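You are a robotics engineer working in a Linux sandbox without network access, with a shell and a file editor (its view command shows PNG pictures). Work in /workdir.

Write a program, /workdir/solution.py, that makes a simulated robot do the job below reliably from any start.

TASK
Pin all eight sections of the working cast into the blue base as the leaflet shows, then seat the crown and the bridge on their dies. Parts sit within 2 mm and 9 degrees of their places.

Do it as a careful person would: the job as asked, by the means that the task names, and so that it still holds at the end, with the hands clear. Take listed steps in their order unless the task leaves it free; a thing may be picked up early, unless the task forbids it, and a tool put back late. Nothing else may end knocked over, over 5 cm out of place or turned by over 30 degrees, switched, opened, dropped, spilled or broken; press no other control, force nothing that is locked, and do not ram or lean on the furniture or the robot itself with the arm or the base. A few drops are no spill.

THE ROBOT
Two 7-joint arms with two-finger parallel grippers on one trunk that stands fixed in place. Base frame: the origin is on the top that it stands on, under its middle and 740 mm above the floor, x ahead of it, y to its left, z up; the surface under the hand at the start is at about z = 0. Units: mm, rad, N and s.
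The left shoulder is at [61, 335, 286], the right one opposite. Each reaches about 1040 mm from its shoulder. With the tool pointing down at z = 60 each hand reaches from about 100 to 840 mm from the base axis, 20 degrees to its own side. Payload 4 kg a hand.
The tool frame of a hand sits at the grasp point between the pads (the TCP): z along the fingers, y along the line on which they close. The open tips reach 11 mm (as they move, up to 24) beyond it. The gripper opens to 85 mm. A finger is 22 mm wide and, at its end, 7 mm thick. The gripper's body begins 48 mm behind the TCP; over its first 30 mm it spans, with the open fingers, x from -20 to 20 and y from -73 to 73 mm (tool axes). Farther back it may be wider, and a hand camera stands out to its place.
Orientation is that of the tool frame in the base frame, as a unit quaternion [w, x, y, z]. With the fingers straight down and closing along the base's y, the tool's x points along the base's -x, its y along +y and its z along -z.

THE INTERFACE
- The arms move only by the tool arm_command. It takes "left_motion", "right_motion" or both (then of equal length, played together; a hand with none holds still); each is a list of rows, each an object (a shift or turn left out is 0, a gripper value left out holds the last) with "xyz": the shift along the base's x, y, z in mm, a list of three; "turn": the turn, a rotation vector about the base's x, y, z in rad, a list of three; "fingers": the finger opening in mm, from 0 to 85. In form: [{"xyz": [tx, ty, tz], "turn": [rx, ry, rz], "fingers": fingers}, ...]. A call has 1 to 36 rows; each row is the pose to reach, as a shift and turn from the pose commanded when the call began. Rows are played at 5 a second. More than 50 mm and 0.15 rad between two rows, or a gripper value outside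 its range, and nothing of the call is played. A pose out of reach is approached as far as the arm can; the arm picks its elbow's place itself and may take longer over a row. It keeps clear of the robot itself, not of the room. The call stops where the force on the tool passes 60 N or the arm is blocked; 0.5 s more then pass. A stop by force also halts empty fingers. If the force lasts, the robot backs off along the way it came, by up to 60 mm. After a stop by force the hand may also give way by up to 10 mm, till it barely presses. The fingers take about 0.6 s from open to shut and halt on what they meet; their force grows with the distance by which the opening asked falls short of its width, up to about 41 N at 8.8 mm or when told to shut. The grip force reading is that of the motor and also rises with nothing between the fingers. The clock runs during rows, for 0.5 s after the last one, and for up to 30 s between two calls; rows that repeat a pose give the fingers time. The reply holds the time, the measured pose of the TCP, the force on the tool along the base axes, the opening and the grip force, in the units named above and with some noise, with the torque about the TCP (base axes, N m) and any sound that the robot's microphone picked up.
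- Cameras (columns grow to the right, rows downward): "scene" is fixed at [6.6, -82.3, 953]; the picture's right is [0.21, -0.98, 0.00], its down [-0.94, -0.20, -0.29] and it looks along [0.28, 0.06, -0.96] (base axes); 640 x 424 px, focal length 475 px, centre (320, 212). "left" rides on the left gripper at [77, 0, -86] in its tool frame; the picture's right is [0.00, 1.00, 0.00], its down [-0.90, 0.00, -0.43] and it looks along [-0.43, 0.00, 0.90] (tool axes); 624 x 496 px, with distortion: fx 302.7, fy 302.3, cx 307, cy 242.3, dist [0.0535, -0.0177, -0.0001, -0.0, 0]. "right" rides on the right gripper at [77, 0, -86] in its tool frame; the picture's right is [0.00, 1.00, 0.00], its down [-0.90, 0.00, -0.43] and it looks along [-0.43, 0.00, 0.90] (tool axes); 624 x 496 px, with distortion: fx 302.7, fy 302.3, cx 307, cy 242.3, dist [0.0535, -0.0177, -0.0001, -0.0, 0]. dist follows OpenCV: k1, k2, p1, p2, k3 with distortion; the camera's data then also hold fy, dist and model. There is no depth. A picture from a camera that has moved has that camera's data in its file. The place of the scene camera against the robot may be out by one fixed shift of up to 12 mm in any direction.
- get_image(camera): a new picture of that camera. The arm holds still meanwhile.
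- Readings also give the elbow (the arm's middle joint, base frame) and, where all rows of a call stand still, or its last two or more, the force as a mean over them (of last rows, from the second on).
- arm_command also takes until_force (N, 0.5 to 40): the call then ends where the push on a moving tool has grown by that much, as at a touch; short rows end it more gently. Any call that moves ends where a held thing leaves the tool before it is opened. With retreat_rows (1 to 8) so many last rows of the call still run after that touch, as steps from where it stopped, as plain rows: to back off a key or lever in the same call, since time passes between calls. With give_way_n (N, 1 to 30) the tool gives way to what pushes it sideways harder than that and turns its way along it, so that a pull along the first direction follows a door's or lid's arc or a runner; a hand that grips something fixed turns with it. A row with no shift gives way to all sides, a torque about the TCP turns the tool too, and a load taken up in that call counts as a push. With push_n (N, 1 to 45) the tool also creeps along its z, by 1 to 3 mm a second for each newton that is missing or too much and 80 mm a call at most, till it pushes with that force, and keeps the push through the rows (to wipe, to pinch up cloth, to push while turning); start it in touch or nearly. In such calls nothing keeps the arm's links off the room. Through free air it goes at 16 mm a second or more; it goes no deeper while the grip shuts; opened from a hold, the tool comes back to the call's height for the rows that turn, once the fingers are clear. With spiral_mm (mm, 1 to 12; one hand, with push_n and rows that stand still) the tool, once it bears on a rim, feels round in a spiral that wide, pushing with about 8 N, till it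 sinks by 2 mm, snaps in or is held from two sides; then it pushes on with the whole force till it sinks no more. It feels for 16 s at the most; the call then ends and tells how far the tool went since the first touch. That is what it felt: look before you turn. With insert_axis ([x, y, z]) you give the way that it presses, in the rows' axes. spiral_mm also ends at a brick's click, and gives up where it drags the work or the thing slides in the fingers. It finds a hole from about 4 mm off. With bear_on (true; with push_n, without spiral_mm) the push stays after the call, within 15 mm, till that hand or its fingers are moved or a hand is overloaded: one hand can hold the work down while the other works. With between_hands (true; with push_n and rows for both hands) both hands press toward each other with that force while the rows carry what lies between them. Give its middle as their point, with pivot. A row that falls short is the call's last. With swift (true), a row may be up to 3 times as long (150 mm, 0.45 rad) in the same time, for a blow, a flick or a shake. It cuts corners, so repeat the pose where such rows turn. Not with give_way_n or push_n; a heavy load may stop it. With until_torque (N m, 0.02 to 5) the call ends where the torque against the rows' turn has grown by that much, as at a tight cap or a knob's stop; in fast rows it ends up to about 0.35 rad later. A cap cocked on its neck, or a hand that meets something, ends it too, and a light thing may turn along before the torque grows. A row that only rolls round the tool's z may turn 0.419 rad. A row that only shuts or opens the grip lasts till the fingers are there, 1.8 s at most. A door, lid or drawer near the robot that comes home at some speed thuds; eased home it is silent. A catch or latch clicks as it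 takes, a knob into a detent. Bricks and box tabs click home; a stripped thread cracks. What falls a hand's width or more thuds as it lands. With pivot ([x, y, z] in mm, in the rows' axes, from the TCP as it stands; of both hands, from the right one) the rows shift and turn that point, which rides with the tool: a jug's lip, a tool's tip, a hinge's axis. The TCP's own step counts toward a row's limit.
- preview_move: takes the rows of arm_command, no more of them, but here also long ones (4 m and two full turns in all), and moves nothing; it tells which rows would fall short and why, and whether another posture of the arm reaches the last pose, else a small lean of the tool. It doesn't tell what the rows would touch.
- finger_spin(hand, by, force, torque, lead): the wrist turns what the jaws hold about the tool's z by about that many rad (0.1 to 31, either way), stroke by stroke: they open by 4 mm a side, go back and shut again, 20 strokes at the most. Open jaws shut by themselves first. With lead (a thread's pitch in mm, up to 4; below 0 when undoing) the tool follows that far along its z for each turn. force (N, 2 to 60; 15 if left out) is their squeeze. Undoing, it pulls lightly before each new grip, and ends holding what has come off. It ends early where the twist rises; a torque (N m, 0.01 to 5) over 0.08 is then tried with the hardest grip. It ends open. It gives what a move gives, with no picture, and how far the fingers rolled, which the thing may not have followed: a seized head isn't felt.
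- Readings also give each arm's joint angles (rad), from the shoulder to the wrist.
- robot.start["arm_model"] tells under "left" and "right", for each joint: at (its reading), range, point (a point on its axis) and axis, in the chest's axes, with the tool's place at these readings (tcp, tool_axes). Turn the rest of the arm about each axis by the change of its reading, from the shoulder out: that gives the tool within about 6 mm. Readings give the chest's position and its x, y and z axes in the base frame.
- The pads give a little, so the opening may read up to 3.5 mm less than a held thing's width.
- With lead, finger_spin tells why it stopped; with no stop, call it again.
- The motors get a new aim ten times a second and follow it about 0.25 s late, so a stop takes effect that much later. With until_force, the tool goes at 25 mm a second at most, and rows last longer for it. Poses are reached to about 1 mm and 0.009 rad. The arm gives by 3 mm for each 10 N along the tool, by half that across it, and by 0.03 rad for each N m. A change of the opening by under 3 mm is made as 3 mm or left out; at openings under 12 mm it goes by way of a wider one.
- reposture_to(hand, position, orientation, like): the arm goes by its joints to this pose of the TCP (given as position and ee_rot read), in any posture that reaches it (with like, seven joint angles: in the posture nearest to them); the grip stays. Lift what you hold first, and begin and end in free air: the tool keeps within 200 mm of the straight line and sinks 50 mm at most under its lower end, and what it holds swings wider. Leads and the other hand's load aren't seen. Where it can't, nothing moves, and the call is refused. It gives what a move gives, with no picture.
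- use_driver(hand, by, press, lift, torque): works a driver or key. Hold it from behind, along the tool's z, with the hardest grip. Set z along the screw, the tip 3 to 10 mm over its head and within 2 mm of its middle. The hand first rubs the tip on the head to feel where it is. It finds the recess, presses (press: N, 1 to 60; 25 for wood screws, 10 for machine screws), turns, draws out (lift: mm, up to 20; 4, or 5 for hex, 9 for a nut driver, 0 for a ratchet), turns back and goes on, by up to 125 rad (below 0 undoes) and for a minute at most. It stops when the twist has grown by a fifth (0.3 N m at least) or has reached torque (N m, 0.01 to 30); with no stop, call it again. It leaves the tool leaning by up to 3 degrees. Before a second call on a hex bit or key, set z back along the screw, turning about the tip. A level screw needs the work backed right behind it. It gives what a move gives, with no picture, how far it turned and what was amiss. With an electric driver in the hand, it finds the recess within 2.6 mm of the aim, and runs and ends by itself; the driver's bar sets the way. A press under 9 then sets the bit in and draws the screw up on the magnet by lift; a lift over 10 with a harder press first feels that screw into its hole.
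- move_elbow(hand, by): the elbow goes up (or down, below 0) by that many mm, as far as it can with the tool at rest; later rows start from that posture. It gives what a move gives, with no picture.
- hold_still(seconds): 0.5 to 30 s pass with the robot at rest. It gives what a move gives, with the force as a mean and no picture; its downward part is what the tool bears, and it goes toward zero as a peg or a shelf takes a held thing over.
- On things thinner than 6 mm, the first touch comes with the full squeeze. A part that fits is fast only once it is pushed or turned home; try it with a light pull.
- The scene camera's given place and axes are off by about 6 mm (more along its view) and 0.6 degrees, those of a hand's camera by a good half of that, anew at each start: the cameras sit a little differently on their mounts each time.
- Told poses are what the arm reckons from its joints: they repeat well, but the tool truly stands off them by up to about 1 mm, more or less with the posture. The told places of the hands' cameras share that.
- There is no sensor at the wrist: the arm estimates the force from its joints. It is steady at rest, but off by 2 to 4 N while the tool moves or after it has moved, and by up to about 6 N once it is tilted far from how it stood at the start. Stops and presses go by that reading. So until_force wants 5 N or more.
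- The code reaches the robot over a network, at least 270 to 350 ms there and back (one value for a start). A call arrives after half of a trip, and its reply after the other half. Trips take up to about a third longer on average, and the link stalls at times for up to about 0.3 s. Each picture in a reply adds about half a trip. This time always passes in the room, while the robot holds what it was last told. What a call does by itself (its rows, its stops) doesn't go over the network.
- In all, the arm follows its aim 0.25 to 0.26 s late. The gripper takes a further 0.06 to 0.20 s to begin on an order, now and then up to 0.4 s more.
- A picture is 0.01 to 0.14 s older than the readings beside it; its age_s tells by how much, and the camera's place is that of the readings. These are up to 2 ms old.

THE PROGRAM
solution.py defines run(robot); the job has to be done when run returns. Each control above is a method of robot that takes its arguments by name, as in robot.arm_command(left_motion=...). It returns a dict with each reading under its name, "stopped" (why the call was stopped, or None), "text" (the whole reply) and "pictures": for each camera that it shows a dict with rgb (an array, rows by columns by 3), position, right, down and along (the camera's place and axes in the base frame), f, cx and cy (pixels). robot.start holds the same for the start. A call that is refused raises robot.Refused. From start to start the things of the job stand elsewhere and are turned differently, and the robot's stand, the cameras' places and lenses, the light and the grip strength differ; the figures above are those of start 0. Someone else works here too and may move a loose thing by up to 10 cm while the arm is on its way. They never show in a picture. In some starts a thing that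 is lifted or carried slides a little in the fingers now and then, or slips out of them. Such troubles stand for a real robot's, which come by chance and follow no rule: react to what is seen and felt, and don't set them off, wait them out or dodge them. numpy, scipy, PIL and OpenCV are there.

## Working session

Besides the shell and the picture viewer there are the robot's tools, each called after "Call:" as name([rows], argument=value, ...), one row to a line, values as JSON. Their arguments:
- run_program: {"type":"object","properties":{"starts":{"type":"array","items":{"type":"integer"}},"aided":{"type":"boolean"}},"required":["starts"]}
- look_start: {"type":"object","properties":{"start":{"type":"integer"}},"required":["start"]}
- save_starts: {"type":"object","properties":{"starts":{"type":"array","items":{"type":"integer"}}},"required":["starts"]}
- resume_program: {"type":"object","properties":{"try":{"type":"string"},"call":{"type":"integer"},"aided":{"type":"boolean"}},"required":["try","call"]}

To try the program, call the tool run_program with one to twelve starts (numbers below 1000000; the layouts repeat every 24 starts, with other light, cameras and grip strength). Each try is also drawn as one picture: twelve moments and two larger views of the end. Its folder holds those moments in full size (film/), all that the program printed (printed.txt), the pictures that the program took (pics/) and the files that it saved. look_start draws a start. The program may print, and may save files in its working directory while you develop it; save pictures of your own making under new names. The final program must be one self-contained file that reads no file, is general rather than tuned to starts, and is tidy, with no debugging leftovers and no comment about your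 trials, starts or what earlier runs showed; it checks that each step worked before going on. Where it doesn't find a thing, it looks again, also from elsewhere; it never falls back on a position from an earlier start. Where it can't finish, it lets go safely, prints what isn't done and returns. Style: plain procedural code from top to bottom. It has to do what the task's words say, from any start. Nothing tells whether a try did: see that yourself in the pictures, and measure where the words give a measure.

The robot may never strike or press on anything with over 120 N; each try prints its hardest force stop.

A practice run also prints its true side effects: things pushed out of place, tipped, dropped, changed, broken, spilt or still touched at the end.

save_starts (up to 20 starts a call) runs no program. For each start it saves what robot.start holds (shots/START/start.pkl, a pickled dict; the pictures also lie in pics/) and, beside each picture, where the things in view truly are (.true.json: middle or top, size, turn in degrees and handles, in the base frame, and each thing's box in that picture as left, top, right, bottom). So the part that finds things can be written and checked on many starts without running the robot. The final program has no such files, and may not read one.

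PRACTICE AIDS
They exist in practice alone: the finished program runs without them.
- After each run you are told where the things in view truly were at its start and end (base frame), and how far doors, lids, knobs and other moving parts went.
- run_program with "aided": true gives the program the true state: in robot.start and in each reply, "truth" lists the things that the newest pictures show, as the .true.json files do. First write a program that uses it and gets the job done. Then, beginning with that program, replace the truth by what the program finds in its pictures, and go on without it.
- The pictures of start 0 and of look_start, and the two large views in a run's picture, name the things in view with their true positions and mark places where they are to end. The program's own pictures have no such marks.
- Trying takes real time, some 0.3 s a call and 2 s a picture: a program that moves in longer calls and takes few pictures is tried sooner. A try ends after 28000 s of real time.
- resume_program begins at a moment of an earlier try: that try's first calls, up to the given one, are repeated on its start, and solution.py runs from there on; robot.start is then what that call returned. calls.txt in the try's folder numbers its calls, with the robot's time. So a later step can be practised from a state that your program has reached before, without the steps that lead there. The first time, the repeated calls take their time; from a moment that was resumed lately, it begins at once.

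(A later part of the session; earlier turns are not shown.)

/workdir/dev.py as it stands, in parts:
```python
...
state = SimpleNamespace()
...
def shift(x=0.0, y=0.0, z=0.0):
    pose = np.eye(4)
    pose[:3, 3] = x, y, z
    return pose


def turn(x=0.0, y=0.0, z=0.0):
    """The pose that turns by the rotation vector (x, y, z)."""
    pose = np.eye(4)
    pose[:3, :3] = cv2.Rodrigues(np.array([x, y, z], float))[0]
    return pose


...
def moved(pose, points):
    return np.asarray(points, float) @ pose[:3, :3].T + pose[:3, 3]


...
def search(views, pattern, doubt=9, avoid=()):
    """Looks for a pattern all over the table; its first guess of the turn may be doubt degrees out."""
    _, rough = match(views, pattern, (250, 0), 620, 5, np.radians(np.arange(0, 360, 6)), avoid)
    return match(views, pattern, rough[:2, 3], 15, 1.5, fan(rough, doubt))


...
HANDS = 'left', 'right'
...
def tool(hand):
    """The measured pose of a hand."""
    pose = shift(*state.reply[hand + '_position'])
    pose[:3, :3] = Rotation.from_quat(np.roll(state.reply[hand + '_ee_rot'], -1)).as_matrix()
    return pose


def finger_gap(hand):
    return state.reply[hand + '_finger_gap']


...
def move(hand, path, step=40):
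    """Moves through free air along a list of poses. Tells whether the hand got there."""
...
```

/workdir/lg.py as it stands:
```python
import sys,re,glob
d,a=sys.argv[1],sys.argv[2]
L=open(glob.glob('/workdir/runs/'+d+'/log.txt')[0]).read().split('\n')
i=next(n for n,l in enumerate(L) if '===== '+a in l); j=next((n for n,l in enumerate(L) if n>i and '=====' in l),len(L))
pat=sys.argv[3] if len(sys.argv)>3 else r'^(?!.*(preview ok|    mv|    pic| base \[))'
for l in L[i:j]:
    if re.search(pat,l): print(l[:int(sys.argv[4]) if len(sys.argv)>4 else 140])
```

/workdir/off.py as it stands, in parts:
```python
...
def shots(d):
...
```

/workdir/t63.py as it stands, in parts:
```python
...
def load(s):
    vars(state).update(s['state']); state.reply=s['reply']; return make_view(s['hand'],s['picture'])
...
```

```bash
cd /workdir && python lg.py 033_start90 'single molar' '^(?!.*(preview|    mv|    pic| base \[|locate|spot))' 150 | tail -60 | cut -c1-130; python lg.py 033_start90 'incisor' '^(?!.*(preview|    mv|    pic| base \[|locate|spot))' 150 | head -40| cut -c1-130
```

```text
 923.4 HOOK [263. 270. 136.]
 928.5 LOST [261.8  272.96   0.  ]
 994.3 LOOSE 0.51 (array([287.2, 321.5,   7.5]), 90, -9)
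 994.3 RELAY 7.66 [ 341. -167.    9.] [-0.   1.  -0.1] 0 -0.0 [4.72 4.77 4.85 4.79  inf]
 994.3 plan 2.87 right [-0.   -1.   -0.03] [ 0.04 18.93  6.86] 11.1 0.0
1056.8 refit [-0.12  0.5  -0.09] 0.42
1063.6 refit [-1.18 -0.35  0.09] 0.29
1154.9 LOOSE 0.56 (array([ 334.4, -159.6,    5.6]), 90, 60)
1154.9 plan 5.97 left [ 0.74 -0.   -0.67] [-21.26   0.01  18.78] 14.6 5.6000000000000005
1190.4 refit [-0.17 -0.12 -0.  ] 0.59
1197.2 refit [-0.26 -0.38  0.07] 0.56
1215.0 held [0.23 0.27 0.  ] [-0.61  0.16  0.26] 0.58 0.42
1231.0 LEFT single molar section [-0.  0.] 7.1 [-0.02  0.42  7.13]
1237.5 sitting single molar section 1 [0.41 0.3  0.25 0.19 0.13]
1237.5 plan 2.38 left [-0.   -0.14 -0.99] [ 0.07  3.17 27.29] 11.2 0.0
1275.4 held [-1.86  0.07 -0.22] [-0.38  9.08  0.67] 0.39 0.41
1295.2 felt [ 8.9 -4.4 -4.4]
1296.7 held [0.   0.01 0.  ] [-0.14  0.05  0.27] 0.45 0.39
1304.5 LEFT single molar section [-0.  0.] 12.8 [ 1.11  0.12 12.83]
1307.4 held [-8.99  0.01 -0.35] [ -0.09 -11.96   0.17] 0.24 0.32
1319.2 felt [15.2 15.3]
1320.6 held [ 0.15  0.08 -1.03] [-0.28 -5.9  -0.11] 0.27 0.35
1330.0 LEFT single molar section [0.6 0. ] 6.9 [0.06 0.15 6.83]
1335.9 sitting single molar section 1 [0.07 0.01 0.   0.   0.  ]
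1363.6 sitting single molar section 4 [0.09 0.05 0.03 0.05 0.07]
1363.6 NOT SEATED
1443.6 LOOSE 0.3 False
1485.8 LOOSE 0.77 (array([263.2, 216.2,  69.2]), 100, 5)
1485.8 sitting single molar section 3 [0.08 0.07 0.07 0.11 0.1 ]
1485.8 plan 5.78 left [-0.   -0.74 -0.67] [-0.   20.9  25.54] 11.1 0.0
1509.7 refit [ 0.23 -0.05  0.04] 0.74
1516.5 refit [-0.23  0.35  0.98] 0.69
1587.3 LOOSE 0.3 False
1628.5 LOOSE 0.76 (array([263.2, 216.3,  69.2]), 100, 5)
1628.5 sitting single molar section 3 [0.1  0.06 0.07 0.09 0.1 ]
1628.5 plan 5.86 left [-0.   -0.9  -0.44] [ 0.01 22.27 18.06] 11.1 2.8000000000000003
1658.2 plan 6.39 right [-0.   -0.9  -0.44] [ 0.01 22.27 18.06] 11.1 2.8000000000000003
1678.5 refit [-0.01 -0.11  0.07] 0.77
1685.2 refit [-0.13 -0.2  -0.16] 0.76
1753.1 LOOSE 0.3 False
1795.7 LOOSE 0.74 (array([263. , 216.5,  69. ]), 98, -175)
1795.7 sitting single molar section 3 [0.15 0.05 0.06 0.07 0.04]
1795.7 plan 6.35 left [ 0.    0.83 -0.56] [  0.07 -21.65  20.21] 11.2 2.8000000000000003
1827.5 refit [-0.42  0.33  0.02] 0.76
1834.2 refit [ 0.05 -0.18 -0.04] 0.79
1849.9 held [-0.19  0.08 -0.02] [-0.32  0.27  0.15] 0.56 0.87
1859.5 LEFT single molar section [-0.  0.] 7.2 [-0.44  0.15  7.21]
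1865.5 sitting single molar section 1 [0.36 0.42 0.32 0.6  0.3 ]
1889.6 sitting single molar section 4 [0.2  0.24 0.43 0.69 0.41]
1889.6 NOT SEATED
1968.8 LOOSE 0.3 False
2013.2 LOOSE 0.61 (array([263. , 230.3,  79.6]), 1, 4)
2013.2 sitting single molar section 3 [0.13 0.16 0.35 0.74 0.45]
2013.2 plan 1.7 right [ 0.  0. -1.] [-0.02  0.02 25.45] 14.6 0.0
2052.9 plan 2.04 left [ 0.  0. -1.] [-0.02  0.02 25.45] 14.6 0.0
2078.8 refit [0.35 0.85 0.04] 0.78
2085.3 refit [-0.02  0.03  0.04] 0.72
2103.8 held [ 0.04  0.03 -0.01] [-0.   -2.57  0.02] 0.62 0.59
2114.6 LEFT single molar section [-0.  0.] 1.1 [-0.24 -0.14  1.12]
2120.8 sitting single molar section 1 [0.71 0.48 0.41 0.38 0.32]
2189.9 ===== incisor section
2189.9 plan 5.77 right [-0.4  -0.09 -0.91] [11.34 -1.95 28.18] 19.4 0.0
2198.2 plan 5.77 right [-0.4  -0.09 -0.91] [11.34 -1.95 28.18] 19.4 0.0
2203.5 plan 5.77 right [-0.4  -0.09 -0.91] [11.34 -1.95 28.18] 19.4 0.0
2224.9 plan 5.77 right [-0.4  -0.09 -0.91] [11.34 -1.95 28.18] 19.4 0.0
2230.3 plan 5.8 left [ 0.01 -0.14 -0.99] [ 0.43 -7.45 26.45] 49.3 8.4
2258.7 plan 6.37 right [-0.4  -0.09 -0.91] [11.34 -1.95 28.18] 19.4 0.0
2286.6 plan 6.14 left [ 0.01 -0.28 -0.96] [ 0.32 -5.16 26.45] 49.3 8.4
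2317.1 plan 6.37 right [-0.4  -0.09 -0.91] [11.34 -1.95 28.18] 19.4 0.0
2342.6 plan 6.57 left [-0.4  -0.09 -0.91] [11.34 -1.95 28.18] 19.4 0.0
2374.9 plan 6.89 left [-0.4  -0.09 -0.91] [11.34 -1.95 28.18] 19.4 0.0
2390.2 plan 5.2 left [ 0.01 -0.14 -0.99] [ 0.43 -7.45 26.45] 49.3 8.4
2401.8 plan 5.2 left [ 0.01 -0.14 -0.99] [ 0.43 -7.45 26.45] 49.3 8.4
2410.7 plan 5.97 left [-0.4  -0.09 -0.91] [11.34 -1.95 28.18] 19.4 0.0
2421.5 plan 5.97 left [-0.4  -0.09 -0.91] [11.34 -1.95 28.18] 19.4 0.0
2430.3 plan 6.37 right [-0.4  -0.09 -0.91] [11.34 -1.95 28.18] 19.4 0.0
2460.8 GAVE UP
Traceback (most recent call last):
  File "solution.py", line 1830, in run
    _run(robot)
    ~~~~^^^^^^^
  File "solution.py", line 1799, in run
    fit_all([part for part in PARTS if part.kind != 'cap'])
    ~~~~~~~^^^^^^^^^^^^^^^^^^^^^^^^^^^^^^^^^^^^^^^^^^^^^^^^
  File "solution.py", line 1781, in fit_all
    fit_in(part)
    ~~~~~~^^^^^^
  File "solution.py", line 1847, in fit_in
    if part.kind != 'cap': raise RuntimeError('gave up')
                           ^^^^^^^^^^^^^^^^^^^^^^^^^^^^^
RuntimeError: gave up

2460.8 cpu 315
```

```bash
cd /workdir && python lg.py 033_start93 'single molar' '^(?!.*(preview ok|    pic| base \[|locate|sitting))' 200 | grep -n -A40 "LOOSE 0.55" | cut -c1-190 | head -60
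```

```text
128: 921.1 LOOSE 0.55 (array([304.3,  82.3,   5.6]), 91, 3)
129- 921.1 plan 4.78 right [ 0.74 -0.   -0.67] [-21.26   0.01  18.78] 14.6 5.6000000000000005
130- 931.2     mv r [306.3  80.7 380.7] [-0.2 -0.5  0.7] F [0.3, 1.3, -1.6] gap 85.2 0.0  
131- 944.0     mv r [282.1 107.  379.9] [-0.1 -0.2 -0.1] F [0.5, 0.9, -0.5] gap 85.2 0.1  
132- 944.0 RELAY 11.07 [343. 248.   6.] [ 1. -0.  0.] 78 0.0 [ 4.65 12.07  4.78  5.86   inf]
133- 944.0 plan 4.36 right [ 0.74 -0.   -0.67] [-20.99   0.01  15.51] 14.6 0.0
134- 984.1     mv r [284.3 104.7 379.9] [ 0.1  0.  -0.1] F [0.9, 2.2, -1.2] gap 85.2 0.0  
135- 984.1 RELAY 11.39 [335. 251.   6.] [ 1. -0.  0.] 78 0.0 [ 4.65 12.07  4.78  5.86   inf]
136- 984.1 RELAY 12.19 [274. -90.   6.] [ 1. -0.  0.] 78 -0.0 [ 4.65 12.07  4.78  5.86   inf]
137- 984.1 GAVE UP
138-Traceback (most recent call last):
139-  File "solution.py", line 1830, in run
140-    _run(robot)
141-    ~~~~^^^^^^^
142-  File "solution.py", line 1799, in run
143-    fit_all([part for part in PARTS if part.kind != 'cap'])
144-    ~~~~~~~^^^^^^^^^^^^^^^^^^^^^^^^^^^^^^^^^^^^^^^^^^^^^^^^
145-  File "solution.py", line 1781, in fit_all
146-    fit_in(part)
147-    ~~~~~~^^^^^^
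148-  File "solution.py", line 1847, in fit_in
149-    if part.kind != 'cap': raise RuntimeError('gave up')
150-                           ^^^^^^^^^^^^^^^^^^^^^^^^^^^^^
151-RuntimeError: gave up
152-
153- 984.1 cpu 218
154-
```

```bash
cd /workdir && python lg.py 033_start90 'single molar' '^(?!.*(preview ok|    pic| base \[|spot))' 150 | awk '$1>1225 && $1<1300' | cut -c1-150
```

```text
1225.9     mv l [253.7 437.1  64.2] [-0.1  0.3  0.2] F [1.6, -2.7, -0.2] gap 14.3 17.4  
1231.0     mv l [254.1 436.9  44.1] [0.3 0.1 0.6] F [0.9, -2.1, -0.2] gap 14.3 17.7  
1231.0 LEFT single molar section [-0.  0.] 7.1 [-0.02  0.42  7.13]
1232.6     mv l [254.1 436.8  43.9] [ 0.3 -0.   0.4] F [-0.3, -2.6, 0.0] gap 15.6 0.1  
1234.3     mv l [254.1 436.9  43.9] [0.3 0.1 0.4] F [-0.1, -2.6, -0.2] gap 20.7 0.1  
1235.9     mv l [247.  465.8  70.2] [ 0.1 -0.   0.1] F [1.5, -2.2, -0.9] gap 20.7 0.1  
1237.5     mv l [247.1 465.6  70. ] [ 0.1 -0.2 -0.2] F [1.2, -2.2, -0.9] gap 70.4 0.0  
1237.5 locate left holder [ 1.12  0.72 -0.28] -0.12 0.47 0.47
1237.5 sitting single molar section 1 [0.41 0.3  0.25 0.19 0.13]
1237.5 plan 2.38 left [-0.   -0.14 -0.99] [ 0.07  3.17 27.29] 11.2 0.0
1237.5 preview left hand would fall short: row 15 (row 15: joint 4 at its end (1 is at the shoulder); short by 17.0 mm and 3.316 rad; another posture 
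1243.8     mv l [247.2 466.2 379.9] [ 0.2  0.4 -0.1] F [1.4, -0.4, -0.4] gap 70.4 0.1  
1249.6     mv l [267.9 417.8 379.9] [ 0.2  0.4 -0.1] F [1.3, 0.3, 0.4] gap 70.4 0.0  
1252.7     mv l [267.9 417.2 145.1] [ 0.2 -0.2  0.4] F [2.2, -0.1, -0.4] gap 70.4 0.0  
1252.7 locate left holder [-0.76  0.51  0.  ] -0.3 0.5 0.5
1255.5     mv l [267.8 417.2 145.1] [ 0.1 -0.2  0.3] F [2.2, 0.0, -0.4] gap 19.0 0.2  
1256.7     mv l [267.4 418.7 139.4] [-0.3  0.4 -0.4] F [2.0, -0.8, 0.5] gap 19.0 0.0  
1260.0     mv l [268.  418.9  80.7] [ 0.3  0.6 -0.2] F [2.1, 0.8, 0.3] gap 19.0 0.1  
1260.0 locate left holder [-0.41 -0.03  0.  ] 0.16 0.48 0.48
1262.3     mv l [267.  418.1  75.6] [-0.  -0.4 -0.4] F [3.3, 0.3, 0.0] gap 19.0 0.1  
1264.5     mv l [262.7 417.8  45.3] [-0.2  0.3  0. ] F [2.1, -1.2, 0.3] gap 19.0 0.1  
1265.8     mv l [262.4 417.4  45.5] [-0.5 -0.1  0.2] F [0.3, -2.6, 0.3] gap 13.9 1.6  
1267.6     mv l [262.8 417.9  45.7] [-0.1  0.4  0.4] F [1.1, -0.5, 0.7] gap 11.2 18.3  
1269.3     mv l [263.  417.7  61.3] [0.1 0.2 0. ] F [1.9, 1.1, -2.8] gap 11.2 18.7  
1274.4     mv l [261.6 231.7 135. ] [-1.2  3.7  1.3] F [3.3, 9.3, 1.0] gap 11.2 18.8  
1275.4     mv l [261.6 231.7 135. ] [-1.2  3.7  1.3] F [3.4, 8.9, 0.7] gap 11.2 18.0  
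1275.4 held [-1.86  0.07 -0.22] [-0.38  9.08  0.67] 0.39 0.41
1277.9     mv l [261.6 198.  134.4] [ 1.5 -3.8 -0.6] F [0.3, 0.1, 0.4] gap 11.2 17.9  
1283.8     mv l [260.9 200.3 109. ] [ 0.8 -1.5 13.8] F [2.6, -1.5, -1.3] gap 11.2 17.9 TOUCH 
1285.1     mv l [260.3 200.5 114.2] [-0.3  0.   0.2] F [1.6, -0.1, -1.0] gap 11.2 17.7  
1291.5     mv l [259.9 201.8  95.8] [-0.2 -0.   0.6] F [0.6, 1.7, 3.9] gap 11.2 18.2  
1292.8     mv l [259.7 201.4 100.8] [-0.4 -0.4  0.6] F [1.0, -0.5, -0.3] gap 11.2 18.3  
1295.2     mv l [259.9 201.7  95.8] [-0.2 -0.1  0.6] F [0.3, -0.2, 1.9] gap 11.2 18.0  
1295.2 felt [ 8.9 -4.4 -4.4]
1296.7     mv l [261.  231.8 135.5] [-0.6  0.1  0.5] F [3.2, 1.1, -0.9] gap 11.2 18.1  
1296.7 held [0.   0.01 0.  ] [-0.14  0.05  0.27] 0.45 0.39
1298.4     mv l [263.5 221.6 117.6] [-0.2 -0.1 -0.5] F [3.1, -0.3, -0.3] gap 11.2 18.4  
```

```bash
cd /workdir && cat src/c_z_loose.py; python lg.py 033_start97 'red die' '^(?!.*(preview|    mv|    pic| base \[|spot))' 150 | head -40| cut -c1-130
```

```text
# ---------------------------------------------------------------- finding a part that lies loose

def colour_at(view, part, points):
    """Which points show a loose part's colour, and which of them can't be judged from this view."""
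    taken = (view.free < 1).astype(np.uint8)
    for name in SKIN:
        for body in bodies_of(name)[1:]:
            cv2.fillConvexPoly(taken, cv2.convexHull(project(view, moved(state.place[name], body)).astype(np.int32)), 1)
    pixels = project(view, points)
    unknown = sample(1 - cv2.dilate(taken, np.ones((7, 7))), pixels) < 1
    for body in supports():
        unknown |= hidden(points, view.camera[:3, 3], body)
    return (sample(view.shade['ivory' if part.name == 'bridge' else 'yellow'], pixels) > 0.5) & ~unknown, unknown


def stray_spots(views, part, middle):
    """Places round a middle where a part's colour shows though no part should be, likeliest first."""
    flat = middle[:2] + lattice(260, 260, 3)
    points = np.c_[flat, ground(flat) + 5]
    seen, unknown = np.reshape([colour_at(view, part, points) for view in views], (-1, 2, len(flat))).sum(0)
    x, y, _ = moved(inverse(state.place['leaflet']), points).T
    share = seen / (len(views) - unknown + 0.5) * ((y < 0) | (np.abs(x) > 260))
    share = share.reshape(int(np.sqrt(len(flat))), -1)
    score = (cv2.GaussianBlur(share, (0, 0), 1.5) - 0.7 * cv2.GaussianBlur(share, (0, 0), 10)).ravel()
    spots = []
    while len(spots) < 3 and score.max() > 0.08:
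        spots.append(points[score.argmax()])
        trace('spot', spots[-1], round(score.max(), 2))
        score[np.linalg.norm(points - spots[-1], axis=1) < 30] = 0
    return spots


def extents(view, part, spot):
    """Planes that wall in a loose part as one view shows it: normals, offsets from a spot, and which surely touch."""
    flat = lattice(40, 40, 0.5)
    seen, unknown = (mask.reshape(161, 161).astype(np.uint8) for mask in colour_at(view, part, spot + np.c_[flat, 0 * flat[:, 0]]))
    labels = cv2.connectedComponents(cv2.morphologyEx(seen, cv2.MORPH_CLOSE, np.ones((5, 5))))[1].ravel()
    votes = np.bincount(labels, np.exp(-(flat ** 2).sum(1) / 150) * (labels > 0))
    blob = labels == votes.argmax()
    if votes.max() < 20:
        return np.zeros((0, 3)), np.zeros(0), np.zeros(0, bool)
    around = np.arange(24) * np.pi / 12
    ways, ray = np.c_[np.cos(around), np.sin(around)], spot - view.camera[:3, 3]
    reach = flat[blob] @ ways.T
    cut = cv2.dilate(unknown, np.ones((7, 7))).ravel()[blob] > 0
    return np.c_[ways, -ways @ ray[:2] / ray[2]], reach.max(0) - 0.3, ~cut[reach.argmax(0)]


def hull_of(part, bodies):
    """The outermost corners of a part's bodies and pins, taken from its centre."""
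    corners = moved(inverse(part.centre), np.vstack(bodies + part.pins))
    return corners[ConvexHull(corners).vertices]


def rests(part):
    """The ways in which a part can lie on the table, as poses of its centre, lowest first."""
    faces = ConvexHull(hull_of(part, part.bodies)).equations
    poses = []
    for face in faces[np.argsort(-faces[:, 3])]:
        down, height = face[:3], -face[3]
        steady = (faces @ np.r_[height * down, 1]).max() < 0.2
        if steady and all(pose[2, :3] @ down > -0.99 for pose in poses):
            poses.append(shift(z=height))
            poses[-1][:3, :3] = Rotation.align_vectors([(0, 0, -1)], [down])[0].as_matrix()
    return poses


def rough_poses(walls, part, spot, resting):
    """Poses of a part's centre, each turned differently, in which it fills the walls; resting flat or not."""
    normals, offsets, sure = walls
    if resting:
        poses = np.array([turn(z=yaw) @ pose for pose in rests(part) for yaw in np.radians(range(0, 360, 5))])
    else:
        poses = np.array([turn(*vector) for vector in Rotation.random(20000, random_state=0).as_rotvec()])
    corners = hull_of(part, part.bodies[:-1] if part.kind == 'die' else part.bodies)
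    gaps = offsets - np.array([(normals @ pose[:3, :3] @ corners.T).max(1) for pose in poses])
    # Besides the place, the width of the blurred fringe round the part is unknown.
    slopes = np.c_[normals, np.ones(len(normals))]
    fits = gaps[:, sure] @ np.linalg.pinv(np.vstack([slopes[sure], np.diag([0.3, 0.3, 0.3, 3])]))[:, :-4].T
    misses = gaps - fits @ slopes.T
    costs = np.log1p(np.where(sure, misses, np.maximum(misses, 0)) ** 2).mean(1)
    places = spot + fits[:, :3]
    if resting:
        levels = poses[:, 2, 3:] + [0, *[body[:, 2].max() for body in supports()]]
        z = levels[np.arange(len(poses)), np.abs(levels - places[:, 2:]).argmin(1)]
        costs += 0.01 * (z - places[:, 2]) ** 2 + 0.2 * np.log(poses[:, 2, 3])
        places[:, 2] = z
    poses[:, :3, 3] = places
    found = []
    while len(found) < 12:
        found.append(poses[costs.argmin()])
        costs[(poses[:, :3, :3] * found[-1][:3, :3]).sum((1, 2)) > 1 + 2 * np.cos(0.45)] = np.inf
    return found


def openings(part, wider=0.0):
    """Thin lids on the openings of a cap. Their rims show clearly when it lies upturned."""
    lids = []
    for tooth in part.on_teeth if part.kind == 'cap' else ():
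        size = TEETH[abs(tooth) - 1, 3:5] * 0.83 - 1.25 + wider
        lid = loft((*size, CAP_RIM - 0.02, 0), (*size, CAP_RIM - 0.05, 0), power=2.8)
        lids.append(moved(inverse(at_height(part.seat, 0)) @ at_tooth(tooth), lid))
    return lids


def hollow(views, part, pose):
    """How much darker it is inside the openings of an upturned cap than on their rims."""
    rings = [moved(pose, np.vstack(openings(part, wider))) for wider in (0.6, -0.6)]
    rim, inside = ([np.log(sample(view.rgb, project(view, ring)) + 12) for view in views] for ring in rings)
    return np.mean(rim) - np.mean(inside)


def sunk(part, pose):
    """How deep a part in this pose would reach into the table or what stands on it."""
    corners = moved(pose, np.vstack(part.bodies))
    planes = [ConvexHull(body).equations for body in supports()] + [np.array([(0, 0, 1, 0)])]
    return max(-(corners @ faces[:, :3].T + faces[:, 3]).max(1).min() for faces in planes)


def fit_loose(views, part, pose, doubt, reaches=(4, 2.5, 1.5)):
    """Like fit_outline for a loose part, with the doubt given along and about the room's axes."""
    frame = shift(*centre_of(part, pose))
    own = inverse(frame) @ pose
    bodies = [moved(own, body) for body in part.bodies + part.pins + openings(part)]
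    frame, share = fit_outline(views, frame, doubt, bodies, all_bodies(), reaches)
    return frame @ own, share


def loose_pose(views, part, spot):
    """The likeliest pose of a loose part near a spot, or None. A pose that has proved wrong counts less."""
    walls = [np.concatenate(lists) for lists in zip(*[extents(view, part, spot) for view in views])]
    best = 0.3, None
    for resting in (True, False) if walls and walls[2].sum() >= 12 else ():
        doubt = (2, 2, 0.3, 0.04, 0.04, 0.1) if resting else (2, 2, 2, 0.15, 0.15, 0.15)
        for rough in rough_poses(walls, part, spot, resting):
            pose, score = fit_loose(views, part, rough @ inverse(part.centre), doubt)
            score -= 0.12 * (not resting) + 0.1 * max(sunk(part, pose) - 1, 0)
            if state.misfit is not None and angle(pose, state.misfit) < 0.5:
                score -= 0.1
            if part.kind == 'cap' and pose[2, 2] < -0.8:
                score += np.clip(hollow(views, part, pose) - 0.1, -0.15, 0.2)
            best = max(best, (score, pose), key=lambda item: item[0])
    trace('LOOSE', round(best[0], 2), best[1] is not None and (centre_of(part, best[1]).round(1), round(np.degrees(np.arccos(best[1][2, 2]))), round(np.degrees(yaw_of(best[1])))))
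    return best[1]
1472.1 ===== red die
1472.1 plan 1.88 right [ 0.  0. -1.] [-1.52  0.12 28.09] 14.8 5.6000000000000005
1479.3 locate right holder [-0.61  0.09  0.  ] 0.17 0.02 0.03
1482.0 locate right holder [-0.82 -0.28 -0.  ] 0.02 0.02 0.04
1484.5 plan 1.88 right [ 0.  0. -1.] [-1.52  0.12 28.09] 14.8 5.6000000000000005
1488.1 locate right holder [-0.56 -0.12 -0.  ] 0.04 0.02 0.03
1491.0 locate right holder [-0.53 -0.76 -0.  ] 0.29 0.02 0.04
1493.6 plan 2.24 right [-0.14  0.   -0.99] [-1.39  0.12 27.29] 14.8 5.6000000000000005
1496.9 locate right holder [-0.96  0.52 -0.  ] -0.07 0.02 0.01
1499.9 locate right holder [-1.5  -0.27 -0.  ] 0.06 0.03 0.05
1502.3 plan 2.24 right [-0.14  0.   -0.99] [-1.39  0.12 27.29] 14.8 5.6000000000000005
1505.7 locate right holder [-0.69  0.18 -0.  ] -0.05 0.02 0.01
1508.6 locate right holder [-1.07 -0.01 -0.  ] 0.02 0.03 0.03
1511.3 plan 2.64 right [ 0.  0. -1.] [-1.52  0.12 28.09] 14.8 5.6000000000000005
1520.3 locate right holder [ 1.23  1.03 -0.  ] -0.05 0.04 0.05
1523.2 locate right holder [ 0.86  0.11 -0.  ] -0.16 0.07 0.01
1525.5 plan 2.64 right [ 0.  0. -1.] [-1.52  0.12 28.09] 14.8 5.6000000000000005
1536.3 plan 2.3 right [ 0.14 -0.   -0.99] [-1.78  0.12 28.03] 14.8 5.6000000000000005
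1544.1 locate right holder [-0.65 -0.24 -0.  ] 0.04 0.02 0.04
1546.9 locate right holder [-111.24   82.62    0.  ] 15.34 0.02 0.08
1549.3 plan 3.11 left [ 0.14 -0.   -0.99] [-1.78  0.12 28.03] 14.8 5.6000000000000005
1569.4 locate right holder [-1.18  0.05 -0.  ] 0.08 0.02 0.06
1572.6 locate right holder [-1.08 -0.8  -0.  ] 0.38 0.02 0.06
1574.8 plan 2.84 right [-0.14  0.   -0.99] [-1.39  0.12 27.29] 14.8 5.6000000000000005
1596.3 locate right holder [-0.96  0.24 -0.  ] -0.06 0.02 0.01
1599.6 locate right holder [-0.84  0.17 -0.  ] -0.05 0.03 0.05
1602.1 plan 3.43 left [ 0.14 -0.   -0.99] [-1.78  0.12 28.03] 14.8 5.6000000000000005
1625.7 locate right holder [ 0.63  0.94 -0.  ] -0.49 0.04 0.07
1628.9 locate right holder [ 1.59  0.11 -0.  ] -0.14 0.04 0.07
1631.3 plan 2.9 right [ 0.14 -0.   -0.99] [-1.78  0.12 28.03] 14.8 5.6000000000000005
1654.0 locate right holder [-0.78  0.04 -0.  ] 0.15 0.02 0.03
1657.4 locate right holder [-1.22 -0.26 -0.  ] 0.19 0.02 0.06
1659.8 plan 1.88 right [ 0.  0. -1.] [-1.52  0.12 28.09] 14.8 5.6000000000000005
1663.8 locate right holder [-0.86  0.23 -0.  ] 0.04 0.02 0.03
1666.8 locate right holder [-0.68  0.14 -0.  ] 0.02 0.02 0.06
1669.5 plan 1.88 right [ 0.  0. -1.] [-1.52  0.12 28.09] 14.8 5.6000000000000005
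1672.9 locate right holder [-0.61  0.04 -0.  ] -0.0 0.02 0.03
1675.8 locate right holder [-113.66   84.06   -0.  ] 19.16 0.02 0.09
1678.4 plan 2.24 right [-0.14  0.   -0.99] [-1.39  0.12 27.29] 14.8 5.6000000000000005
1681.7 locate right holder [-0.93  0.29 -0.  ] -0.04 0.02 0.01
```

```bash
cd /workdir && python lg.py 033_start97 'toothless' '^(?!.*(preview|    mv|    pic| base \[|spot))' 150 | tail -32| cut -c1-130; cat mkcases.py cs.py t56.py
```

```text
1011.8 RELAY 12.32 [ 273. -147.    4.] [-1.  -0.1  0. ] 0 -0.0 [5.62 6.33  inf 5.48 6.66]
1011.8 plan 5.94 right [1.   0.07 0.01] [-20.92  -1.32   1.96] 26.3 0.0
1057.5 refit [ 0.16 -0.26  0.03] 0.77
1063.9 refit [-0.08  0.31 -0.01] 0.78
1150.8 LOOSE 0.74 (array([ 272.7, -139.1,    3.7]), 90, 1)
1150.8 plan 5.68 left [-0.64 -0.   -0.77] [21.87  0.07 17.87] 14.7 8.4
1184.2 refit [-1.55 -0.52  0.01] 0.68
1191.0 refit [ 0.17 -0.71  0.02] 0.59
1204.1 held [-2.48  0.13  0.23] [-0.26  3.1   0.12] 0.59 0.45
1204.1 locate right holder [-0.14  0.51  0.35] -0.4 0.79 0.79
1206.5 locate right holder [-0.06 -0.02  0.34] -0.0 0.73 0.44
1213.7 LEFT toothless section [0. 0.] 9.6 [-0.69  0.03  9.58]
1216.5 held [-0.33  0.17 -0.43] [-0.21 -3.22 -0.3 ] 0.61 0.55
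1216.5 locate right holder [0.05 0.01 0.4 ] 0.01 0.77 0.77
1218.7 locate right holder [-0.17 -0.02  0.13] -0.01 0.83 0.31
1225.6 LEFT toothless section [0.6 0. ] 11.2 [ 0.48 -0.41 11.27]
1228.4 held [ 0.34 -0.02  0.01] [-0.03  0.06  0.2 ] 0.6 0.48
1228.4 locate right holder [-0.01  0.    0.3 ] 0.01 0.8 0.81
1230.6 locate right holder [ 0.11  0.04 -0.13] -0.01 0.85 0.44
1237.8 LEFT toothless section [-0.6  0. ] 9.2 [-0.38 -0.03  9.2 ]
1243.8 locate right holder [0.12 0.12 0.47] 0.0 0.8 0.76
1243.8 sitting toothless section 1 [0.05 0.09 0.04 0.15 0.15]
1270.1 sitting toothless section 4 [0.18 0.14 0.05 0.1  0.13]
1270.1 NOT SEATED
1348.5 LOOSE 0.8 (array([125.7,  30.6,  26.8]), 11, 90)
1348.5 sitting toothless section 3 [0.24 0.12 0.07 0.07 0.08]
1348.5 plan 2.92 left [ 0.  0. -1.] [ 1.56  0.06 27.56] 14.7 5.6000000000000005
1365.1 refit [ 0.32 -0.24  0.03] 0.89
1371.5 refit [ 0.19 -0.45  0.01] 0.79
1388.6 held [-0.35  0.01 -0.01] [-0.    0.22  0.05] 0.6 0.41
1399.0 LEFT toothless section [0.45 0.  ] 4.6 [ 0.2  -0.32  4.63]
1404.7 sitting toothless section 1 [0.87 0.24 0.22 0.21 0.2 ]
from off import *
import sys,re,os
def job(d):
    L=open(d+'/log.txt').read().split('\n'); S=pickle.load(open(d+'/shots.pkl','rb')); out=[]; pic=0; part=None
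    for l in L:
        w=l[7:].strip()
        if w.startswith('====='): part=BY.get(w[6:])
        elif w.startswith('pic'): pic=int(w.split()[1])
        elif w.startswith('LOOSE') and part and 'False' not in w:
            c=np.array([float(x) for x in re.search(r'\[(.*?)\]',w).group(1).replace(',',' ').split()])
            t=next((t for s in S[pic::-1][:3] for t in s['truth'] or [] if KEY[part.name] in t['name']),None)
            if t and np.linalg.norm(c-t['centre'])<9 and not any(o['part']==part.name and np.linalg.norm(o['c']-c)<5 for o in out):
                sh=[s for s in S[pic-2:pic+1] if s['by']=='views_from']
                views=[view_of(s) for s in sh]
                pose=loose_pose(views,part,c)
                if pose is not None: out.append(dict(run=os.path.basename(d),part=part.name,c=c,pose=pose,state=sh[-1]['state'],pic=pic,reply=sh[-1]['reply']))
    return out
if __name__=='__main__':
    import multiprocessing as mp
    R=sum(mp.Pool(2).map(job,sorted(glob.glob('runs/'+sys.argv[1]+'*')),1),[])
    old=[c for c in pickle.load(open('cases.pkl','rb')) if not c['run'].startswith(sys.argv[1])] if os.path.exists('cases.pkl') else []
    pickle.dump(old+R,open('cases.pkl','wb'))
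    for n,c in enumerate(old+R): print(n,c['run'],c['part'],c['c'],c['pose'][2,:3].round(2),c['pic'])
from off import *
import sys,time
CASES=pickle.load(open('cases.pkl','rb'))
def load(n):
    c=CASES[n]; vars(state).update(pickle.loads(pickle.dumps(c['state']))); state.reply=c['reply']; state.misfit=None; state.refused={h:[] for h in HANDS}; state.misses=0; state.laid=[]; [state.camera_fix.setdefault(h,np.zeros(6)) for h in HANDS]; state.limits=getattr(state,'limits',None) or {h:np.array(state.model[h]['range']) for h in HANDS}
    return BY[c['part']],c['pose']
def pic(n,half=40,k=3):
    c=CASES[n]; S=shots0(c['run']); v=view_of(S[c['pic']-1]); part,pose=load(n); q=project(v,centre_of(part,pose))
    pts,_=outline(v,pose,part.bodies+part.pins,step=3)
    return overlay(v,[(moved(pose,pts),(255,0,0))],(q[0]-half,q[0]+half,q[1]-half,q[1]+half),k,f"{n} {part.name[:9]}")
if __name__=='__main__':
    tile([pic(int(n),75,2) for n in sys.argv[1:]],5)
from cs import *
for n in sys.argv[1:]:
    part,src=load(int(n)); t=time.time(); R=sweeps(part,src)
    print(n,centre_of(part,src).round(),len(R),[(round(c,1),h[0],p[0][:3,3].round(),p[-1][:3,3].round(),p[0][:3,2].round(1)) for c,h,p in R[:1]],round(time.time()-t))
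    points=moved(src,part.whole[::5])
```

```bash
cd /workdir && sed -n '/^def locate/,/^def fit_held/p' src/c_vision.py; sed -n '/^def search/,/^def [a-z_]*(/p' src/c_vision.py | head -50; cat > t70.py <<'E'
import pickle,numpy as np,re
from PIL import Image
S=pickle.load(open('runs/033_start97/shots.pkl','rb'))
last=None
for n,s in enumerate(S):
    h=sorted([(t['centre'],t['yaw'],t['tilt']) for t in s['truth'] or [] if 'holder' in t['name']])
    if h!=last: print(n,s['reply']['clock'],s['by'],s['part'],h)
    last=h
E
python t70.py | cut -c1-260 | head -20
```

```text
def locate(view, name, hiding=()):
    """Measures where the base or a holder stands; a holder may have been moved. Tells whether it showed."""
    if name == 'base':
        state.place[name] = base_seen(view, hiding)
        return True
    last, pattern = at_height(state.place[name], 0), holder_pattern(name)
    others = [state.place[other] for other in HOLDERS if other != name]
    _, rough = match([view], pattern, last[:2, 3], 130, 4, fan(last, 45, 5), others)
    _, rough = match([view], pattern, rough[:2, 3], 9, 1, fan(rough, 6))
    doubt = (2, 2, 1.5 * (1.001 - view.tool[2, 2] ** 2), 1e-5, 1e-5, 0.02)  # a slanting view mixes up height and place
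    fits = [fit_outline([view], pose, doubt, bodies_of(name), all_bodies(but=name) + list(hiding), (5, 2.5, 1.5))
            for pose in (last, rough)]
    pose, share = fits[1] if fits[1][1] > fits[0][1] + 0.05 else fits[0]
    trace('locate', name, (inverse(last) @ pose)[:3, 3], round(np.degrees(yaw_of(pose) - yaw_of(last)), 2), round(fits[0][1], 2), round(fits[1][1], 2))
    if share > 0.45:
        state.place[name] = pose
    return share > 0.45


def contrast(view, poses, bodies, hiding=()):
    """For poses that are turned alike: how well a thing's outlines there part different colours."""
    points, normals = outline(view, poses[len(poses) // 2], bodies, hiding)
    if len(points) < 8:
        return np.zeros(len(poses))
    pixels = project(view, np.array([moved(pose, points) for pose in poses]))
    step = np.log((sample(view.rgb, pixels - 1.3 * normals) + 12) / (sample(view.rgb, pixels + 1.3 * normals) + 12))
    light = step.mean(2)
    strength = np.linalg.norm(step - light[..., None], axis=2) / 0.25 + np.abs(light) / 1.5
    return (strength / (strength + 1)).mean(1)


def fit_held(view, part, held):
def search(views, pattern, doubt=9, avoid=()):
    """Looks for a pattern all over the table; its first guess of the turn may be doubt degrees out."""
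    _, rough = match(views, pattern, (250, 0), 620, 5, np.radians(np.arange(0, 360, 6)), avoid)
    return match(views, pattern, rough[:2, 3], 15, 1.5, fan(rough, doubt))


# ---------------------------------------------------------------- measuring things

def hidden(points, eye, body):
0 4.8 survey None [([235.0, 365.0, 17.0], -54.0, 0)]
2 24.9 survey None []
4 66.3 views_from None [([123.0, 1.0, 17.0], -96.0, 0), ([235.0, 365.0, 17.0], -54.0, 0)]
16 192.4 sight None [([151.0, 29.0, 17.0], -92.0, 0), ([235.0, 365.0, 17.0], -54.0, 0)]
40 535.8 views_from None [([151.0, 29.0, 17.0], -92.0, 0)]
48 640.8 show_held single molar section [([151.0, 29.0, 17.0], -92.0, 0), ([235.0, 365.0, 17.0], -54.0, 0)]
66 856.9 show_held incisor section [([151.0, 29.0, 17.0], -92.0, 0), ([234.0, 365.0, 17.0], -54.0, 0)]
84 1095.8 views_from None [([151.0, 29.0, 17.0], -92.0, 0)]
92 1204.1 show_held toothless section [([151.0, 29.0, 17.0], -92.0, 0), ([234.0, 365.0, 17.0], -54.0, 0)]
110 1388.6 show_held toothless section [([210.0, 97.0, 17.0], 160.0, 0), ([234.0, 365.0, 17.0], -54.0, 0)]
```

```bash
cd /workdir && cat mkresume.py | cut -c1-250; cat build.py; cat > t71.py <<'E'
import pickle,numpy as np,re,glob,os
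for d in sorted(glob.glob('runs/02[4-9]*')+glob.glob('runs/03*')):
    if not os.path.exists(d+'/shots.pkl'): continue
    L=open(d+'/log.txt').read().split('\n')
    ups=[]
    for i,l in enumerate(L):
        if ' LEFT ' in l:
            prev=[x for x in L[max(0,i-8):i] if 'locate' in x and 'holder' in x]
            if prev and not any(k in l for k in('crown','bridge')) and any('sitting' in x for x in L[i:i+9]): ups.append((l[:6].strip(),l.split('LEFT ')[1][:9],re.search(r'\] (-?[\d.]+) \[',l).group(1)))
    S=pickle.load(open(d+'/shots.pkl','rb')); last={}; ev=[]
    for n,s in enumerate(S):
        for t in s['truth'] or []:
            if 'holder' in t['name']:
                c=np.array(t['centre'])
                if t['tilt']>2 or c[2]>19: ev.append((n,round(s['reply']['clock']),'UP'))
                if len(last)<2 and all(np.linalg.norm(c-o)>120 for o in last.values()): last[len(last)]=c
                k=min(last,key=lambda k:np.linalg.norm(last[k]-c))
                if np.linalg.norm(c-last[k])>6 and s['reply']['clock']>330: ev.append((n,round(s['reply']['clock']),round(np.linalg.norm(c-last[k]))))
                last[k]=c
    if ups or ev: print(d[5:],ups,'EV' if ev else '',ev[:3] or '')
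E
python t71.py
```

```text
import pickle,sys,base64
S=pickle.load(open(f'runs/{sys.argv[1]}/shots.pkl','rb')); st=S[int(sys.argv[2])]['state']
open('exp/resume.py','w').write(f"""import base64
def resume(robot):
    vars(state).update(pickle.loads(base64.b64decode({base64.b64encode(pickle.dumps(st))!r})))
    state.robot=robot; state.reply=robot.start
    if 'left_position' not in state.reply: state.reply=robot.hold_still(seconds=0.5)
    state.aim={{h:tool(h) for h in HANDS}}
""")
import sys,glob
dev='final' not in sys.argv
s=''.join(open(f).read() for f in sorted(glob.glob('/workdir/src/*.py')) if dev or 'z_dev' not in f)
if not dev: s=''.join(l for l in s.splitlines(True) if not l.strip().startswith(('trace(','trace_move(')))
if dev: open('/workdir/dev.py','w').write(s)
for a in sys.argv[1:]:
    if a.endswith('.py'): s+='\n'+open(a).read()
open('/workdir/solution.py','w').write(s)
024_start25 [] EV [(14, 636, 14)]
025_start25 [] EV [(41, 643, 39)]
025_start37 [] EV [(26, 365, 40)]
027_start18 [('1527.7', 'incisor s', '8.2'), ('2455.8', 'two-molar', '2.6')]  
027_start3 [('879.1', 'blue die ', '7.2')]  
027_start7 [('313.9', 'two-molar', '2.9')]  
027_start8 [] EV [(124, 1686, 'UP'), (124, 1686, 35), (125, 1694, 'UP')]
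028_start49 [] EV [(44, 709, 39)]
030_start54 [('1680.5', 'toothless', '4.2'), ('1918.3', 'green die', '4.2')]  
030_start55 [('857.3', 'toothless', '9.3')]  
030_start57 [('1328.7', 'incisor s', '8.2')]  
030_start58 [('501.9', 'single mo', '3.5'), ('1363.5', 'green die', '4.9')]  
030_start59 [('790.5', 'toothless', '2.7')]  
030_start61 [('542.2', 'single mo', '5.0')]  
030_start62 [('1878.4', 'blue die ', '7.8'), ('2292.8', 'toothless', '6.9'), ('2886.8', 'green die', '8.2')] EV [(168, 2429, 7)]
031_start68 [('798.7', 'three-too', '6.5')]  
032_start76 [('864.2', 'red die [', '6.5')]  
032_start78 [] EV [(176, 2562, 13)]
032_start80 [('869.4', 'green die', '8.3'), ('2179.8', 'red die [', '6.3'), ('2755.3', 'red die [', '7.8'), ('3039.3', 'red die [', '6.1')]  
032_start83 [('464.6', 'two-molar', '6.4')]  
032_start84 [('651.7', 'single mo', '5.9'), ('1070.0', 'single mo', '6.6')] EV [(53, 714, 'UP'), (53, 714, 161), (54, 732, 'UP')]
032_start88 [('1070.2', 'blue die ', '8.1'), ('1716.1', 'red die [', '6.9')]  
033_start89 [('1128.4', 'blue die ', '8.0')]  
033_start90 [('1231.0', 'single mo', '7.1')] EV [(101, 1275, 'UP'), (101, 1275, 206), (101, 1275, 206)]
033_start94 [('1875.6', 'incisor s', '6.9')]  
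033_start95 [('988.3', 'incisor s', '6.8')]  
033_start96 [('1676.3', 'toothless', '8.4')]  
033_start97 [('1237.8', 'toothless', '9.2')] EV [(110, 1389, 90)]
033_start99 [('682.3', 'incisor s', '7.6'), ('1654.4', 'toothless', '7.8')]  
```

```bash
cd /workdir && python lg.py 032_start84 'single molar' '^(?!.*(preview ok| base \[|spot))' 150 | awk '$1>645 && $1<718' | cut -c1-130 | tail -22; awk '$2>700 && $2<712' runs/032_start84/calls.txt; awk '$2>1263 && $2<1271' runs/033_start90/calls.txt;  python lg.py 033_start97 'toothless' '^(?!.*(preview ok| base \[|spot))' 150 | awk '$1>1372 && $1<1390' | cut -c1-130; awk '$2>1374 && $2<1385' runs/033_start97/calls.txt
```

```text
 686.0     pic 50
 686.0 sitting single molar section 4 [0.37 0.33 0.25 0.17 0.19]
 686.0 plan 1.32 right [ 0.  0. -1.] [-0.02  0.02 25.95] 14.6 0.0
 692.5     mv r [ 165.4 -106.   144.5] [-0.2 -0.7 -0.2] F [-1.4, 0.1, -2.0] gap 85.3 0.1  
 693.7     mv r [ 165.4 -105.9  144.5] [-0.2 -0.4 -0.1] F [-1.5, 0.3, -1.9] gap 69.8 0.1  
 693.7     pic 51
 693.7 locate left holder [ 0.4  -0.17  0.  ] 0.08 0.53 0.5
 695.9     mv r [ 165.4 -105.9  144.4] [-0.2 -0.4 -0.2] F [-1.5, 0.2, -2.2] gap 22.0 0.0  
 697.1     mv r [ 165.3 -105.8  139.7] [-0.4 -0.   0.1] F [-3.2, -0.1, -0.1] gap 22.0 0.2  
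 700.3     mv r [ 165.3 -105.2   79.8] [-0.4  0.6 -0.2] F [-1.0, -1.2, 0.3] gap 22.0 0.1  
 700.3     pic 52
 700.3 locate left holder [-0.24 -0.34  0.  ] 0.02 0.5 0.5
 702.3     mv r [ 165.4 -105.6   74.5] [ 0.1  0.1 -0.5] F [-3.3, 0.1, 0.1] gap 22.0 0.1  
 704.5     mv r [ 164.8 -105.1   44. ] [-0.5  0.6  0. ] F [-2.9, 0.8, 0.8] gap 22.0 0.1  
 705.8     mv r [ 165.  -105.2   44.2] [-0.3  0.5  0.2] F [-2.8, 0.7, 0.8] gap 15.8 0.0  
 707.7     mv r [ 164.9 -105.1   44.8] [-0.4  0.6  0.8] F [-3.2, 0.4, 2.6] gap 14.8 16.5  
 709.3     mv r [ 165.6 -105.8   60.1] [ 0.3 -0.1  0.1] F [-2.1, 0.4, -2.9] gap 14.8 16.9  
 712.6     mv r [ 234. -145.  133.] [-0.1 -0.2  0.2] F [-2.1, 0.1, -2.1] gap 14.4 16.3  
 714.3     mv r [ 277.4 -142.7  132.2] [ 0.2 -0.2 -0.7] F [-1.6, -0.3, 1.7] gap 14.4 15.6  
 714.3     pic 53
 714.3 held [-3.26 -0.   -0.2 ] [ 0.01 -8.87 -0.05] 0.48 0.73
 716.6     mv r [ 247.8 -161.1  132.7] [-0.2  0.6  0. ] F [-1.1, -0.2, -0.2] gap 14.4 16.2  
298 700.3 s arm_command
299 700.6 s get_image
300 702.3 s arm_command
301 704.5 s arm_command
302 705.8 s arm_command
303 707.7 s arm_command
304 709.3 s arm_command
549 1264.5 s arm_command
550 1265.8 s arm_command
551 1267.6 s arm_command
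552 1269.3 s arm_command
1373.4     mv l [116.4  30.2  78. ] [-0.2 -0.6  0.5] F [-0.6, 0.1, 0.4] gap 22.4 0.0  
1375.6     mv l [122.2  31.2  46.5] [-0.   0.  -0.5] F [1.8, -0.4, 1.0] gap 22.4 0.1  
1377.0     mv l [122.3  31.2  46.8] [ 0.1  0.  -0.2] F [1.8, -0.4, 1.1] gap 16.4 0.1  
1378.2     mv l [122.1  31.2  47. ] [-0.1  0.  -0. ] F [1.9, -0.2, 1.9] gap 14.3 18.9  
1380.8     mv l [117.5  30.4  87.9] [-0.2 -0.4  0.3] F [0.5, -0.5, -3.0] gap 14.8 18.5  
1385.9     mv l [243.8 172.2 132.9] [ 0.7 -0.1 -0.7] F [-0.3, -0.2, -0.5] gap 14.8 18.1  
1386.9     mv l [243.6 172.2 133.1] [ 0.5 -0.1 -0.5] F [-0.4, -0.1, -0.5] gap 14.8 18.4  
1388.6     mv l [221.  212.5 133.2] [ 0.   0.3 -0.2] F [-0.9, 0.9, -0.4] gap 14.8 18.5  
1388.6     pic 110
1388.6 held [-0.35  0.01 -0.01] [-0.    0.22  0.05] 0.6 0.41
629 1375.6 s arm_command
630 1377.0 s arm_command
631 1378.2 s arm_command
632 1380.8 s arm_command
```

```bash
cd /workdir && cat > exp/jam.py <<'E'

def report(tag, hand):
    r = state.robot.get_image(camera=hand)
    SHOTS.append(dict(tag=tag, hand=hand, picture=r['pictures'][hand], reply={k: x for k, x in state.reply.items() if k not in ('pictures', 'truth')}, truth=r.get('truth')))
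    p = tool(hand)[:3, 3]
    near = sorted([t for t in r['truth'] if 'holder' in t['name']], key=lambda t: np.linalg.norm(p - t['centre']))[0]
    parts = [(t['name'][:8], t['centre'], t['tilt']) for t in r['truth'] if 'holder' not in t['name'] and np.linalg.norm(p + tool(hand)[:3, 2] * 20 - t['centre']) < 16]
    print(tag, p.round(1), state.reply[hand + '_force'], finger_gap(hand), near['centre'], near['tilt'], near['foot_top_z'], parts)
    return np.array(near['centre'])
def _run(robot):
    state.robot = robot; state.reply = robot.hold_still(seconds=0.5)
    state.aim = {h: tool(h) for h in HANDS}
    hand = min(HANDS, key=lambda h: tool(h)[2, 3]); start = tool(hand)
    middle = report('grip', hand)
    move(hand, [shift(z=16) @ start], step=8); report('lift', hand)
    pin = moved(start, (0, 0, 30)); way = (middle - pin) * (1, 1, 0); way /= np.linalg.norm(way)
    for h, a in (5, 0.2), (9, 0.3):
        up = shift(z=h) @ start
        lean = lambda a: shift(*pin) @ shift(z=h) @ turn(*a * np.cross((0, 0, 1), way)) @ shift(*-pin) @ start
        move(hand, [up], step=4); report('low', hand)
        for b in a / 2, a:
            move(hand, [lean(b)]); report('lean %.2f' % b, hand)
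        move(hand, [shift(z=16 - h) @ lean(a / 2)], step=3); report('up', hand)
E
python build.py exp/jam.py; python - <<'E'
import glob,re,numpy as np
z=[]
for f in glob.glob('/workdir/runs/03[1-3]*/log.txt'):
    L=[l for l in open(f) if '    mv' in l]
    P=[re.search(r'mv (\w) \[(.*?)\].*F \[(.*?)\] gap ([\d.]+) ([\d.]+)',l).groups() for l in L]
    for a,b,c in zip(P,P[1:],P[2:]):
        zb,zc=float(b[1].split()[2]),float(c[1].split()[2])
        if float(a[4])<5 and float(b[4])>12 and 14<zc-zb<18 and zb<50: z.append((float(c[2].split(',')[2]),float(c[2].split(',')[2])-float(a[2].split(',')[2])))
z=np.array(z); print(len(z),np.percentile(z,[0,1,5,25,50,75,95,100],axis=0).round(1).T)
E
```

```text
276 [[-5.5 -3.9 -3.1 -2.  -1.1 -0.2  0.8  1.5]
 [-4.9 -4.4 -3.7 -2.3 -1.4 -0.7  0.5  1.6]]
```

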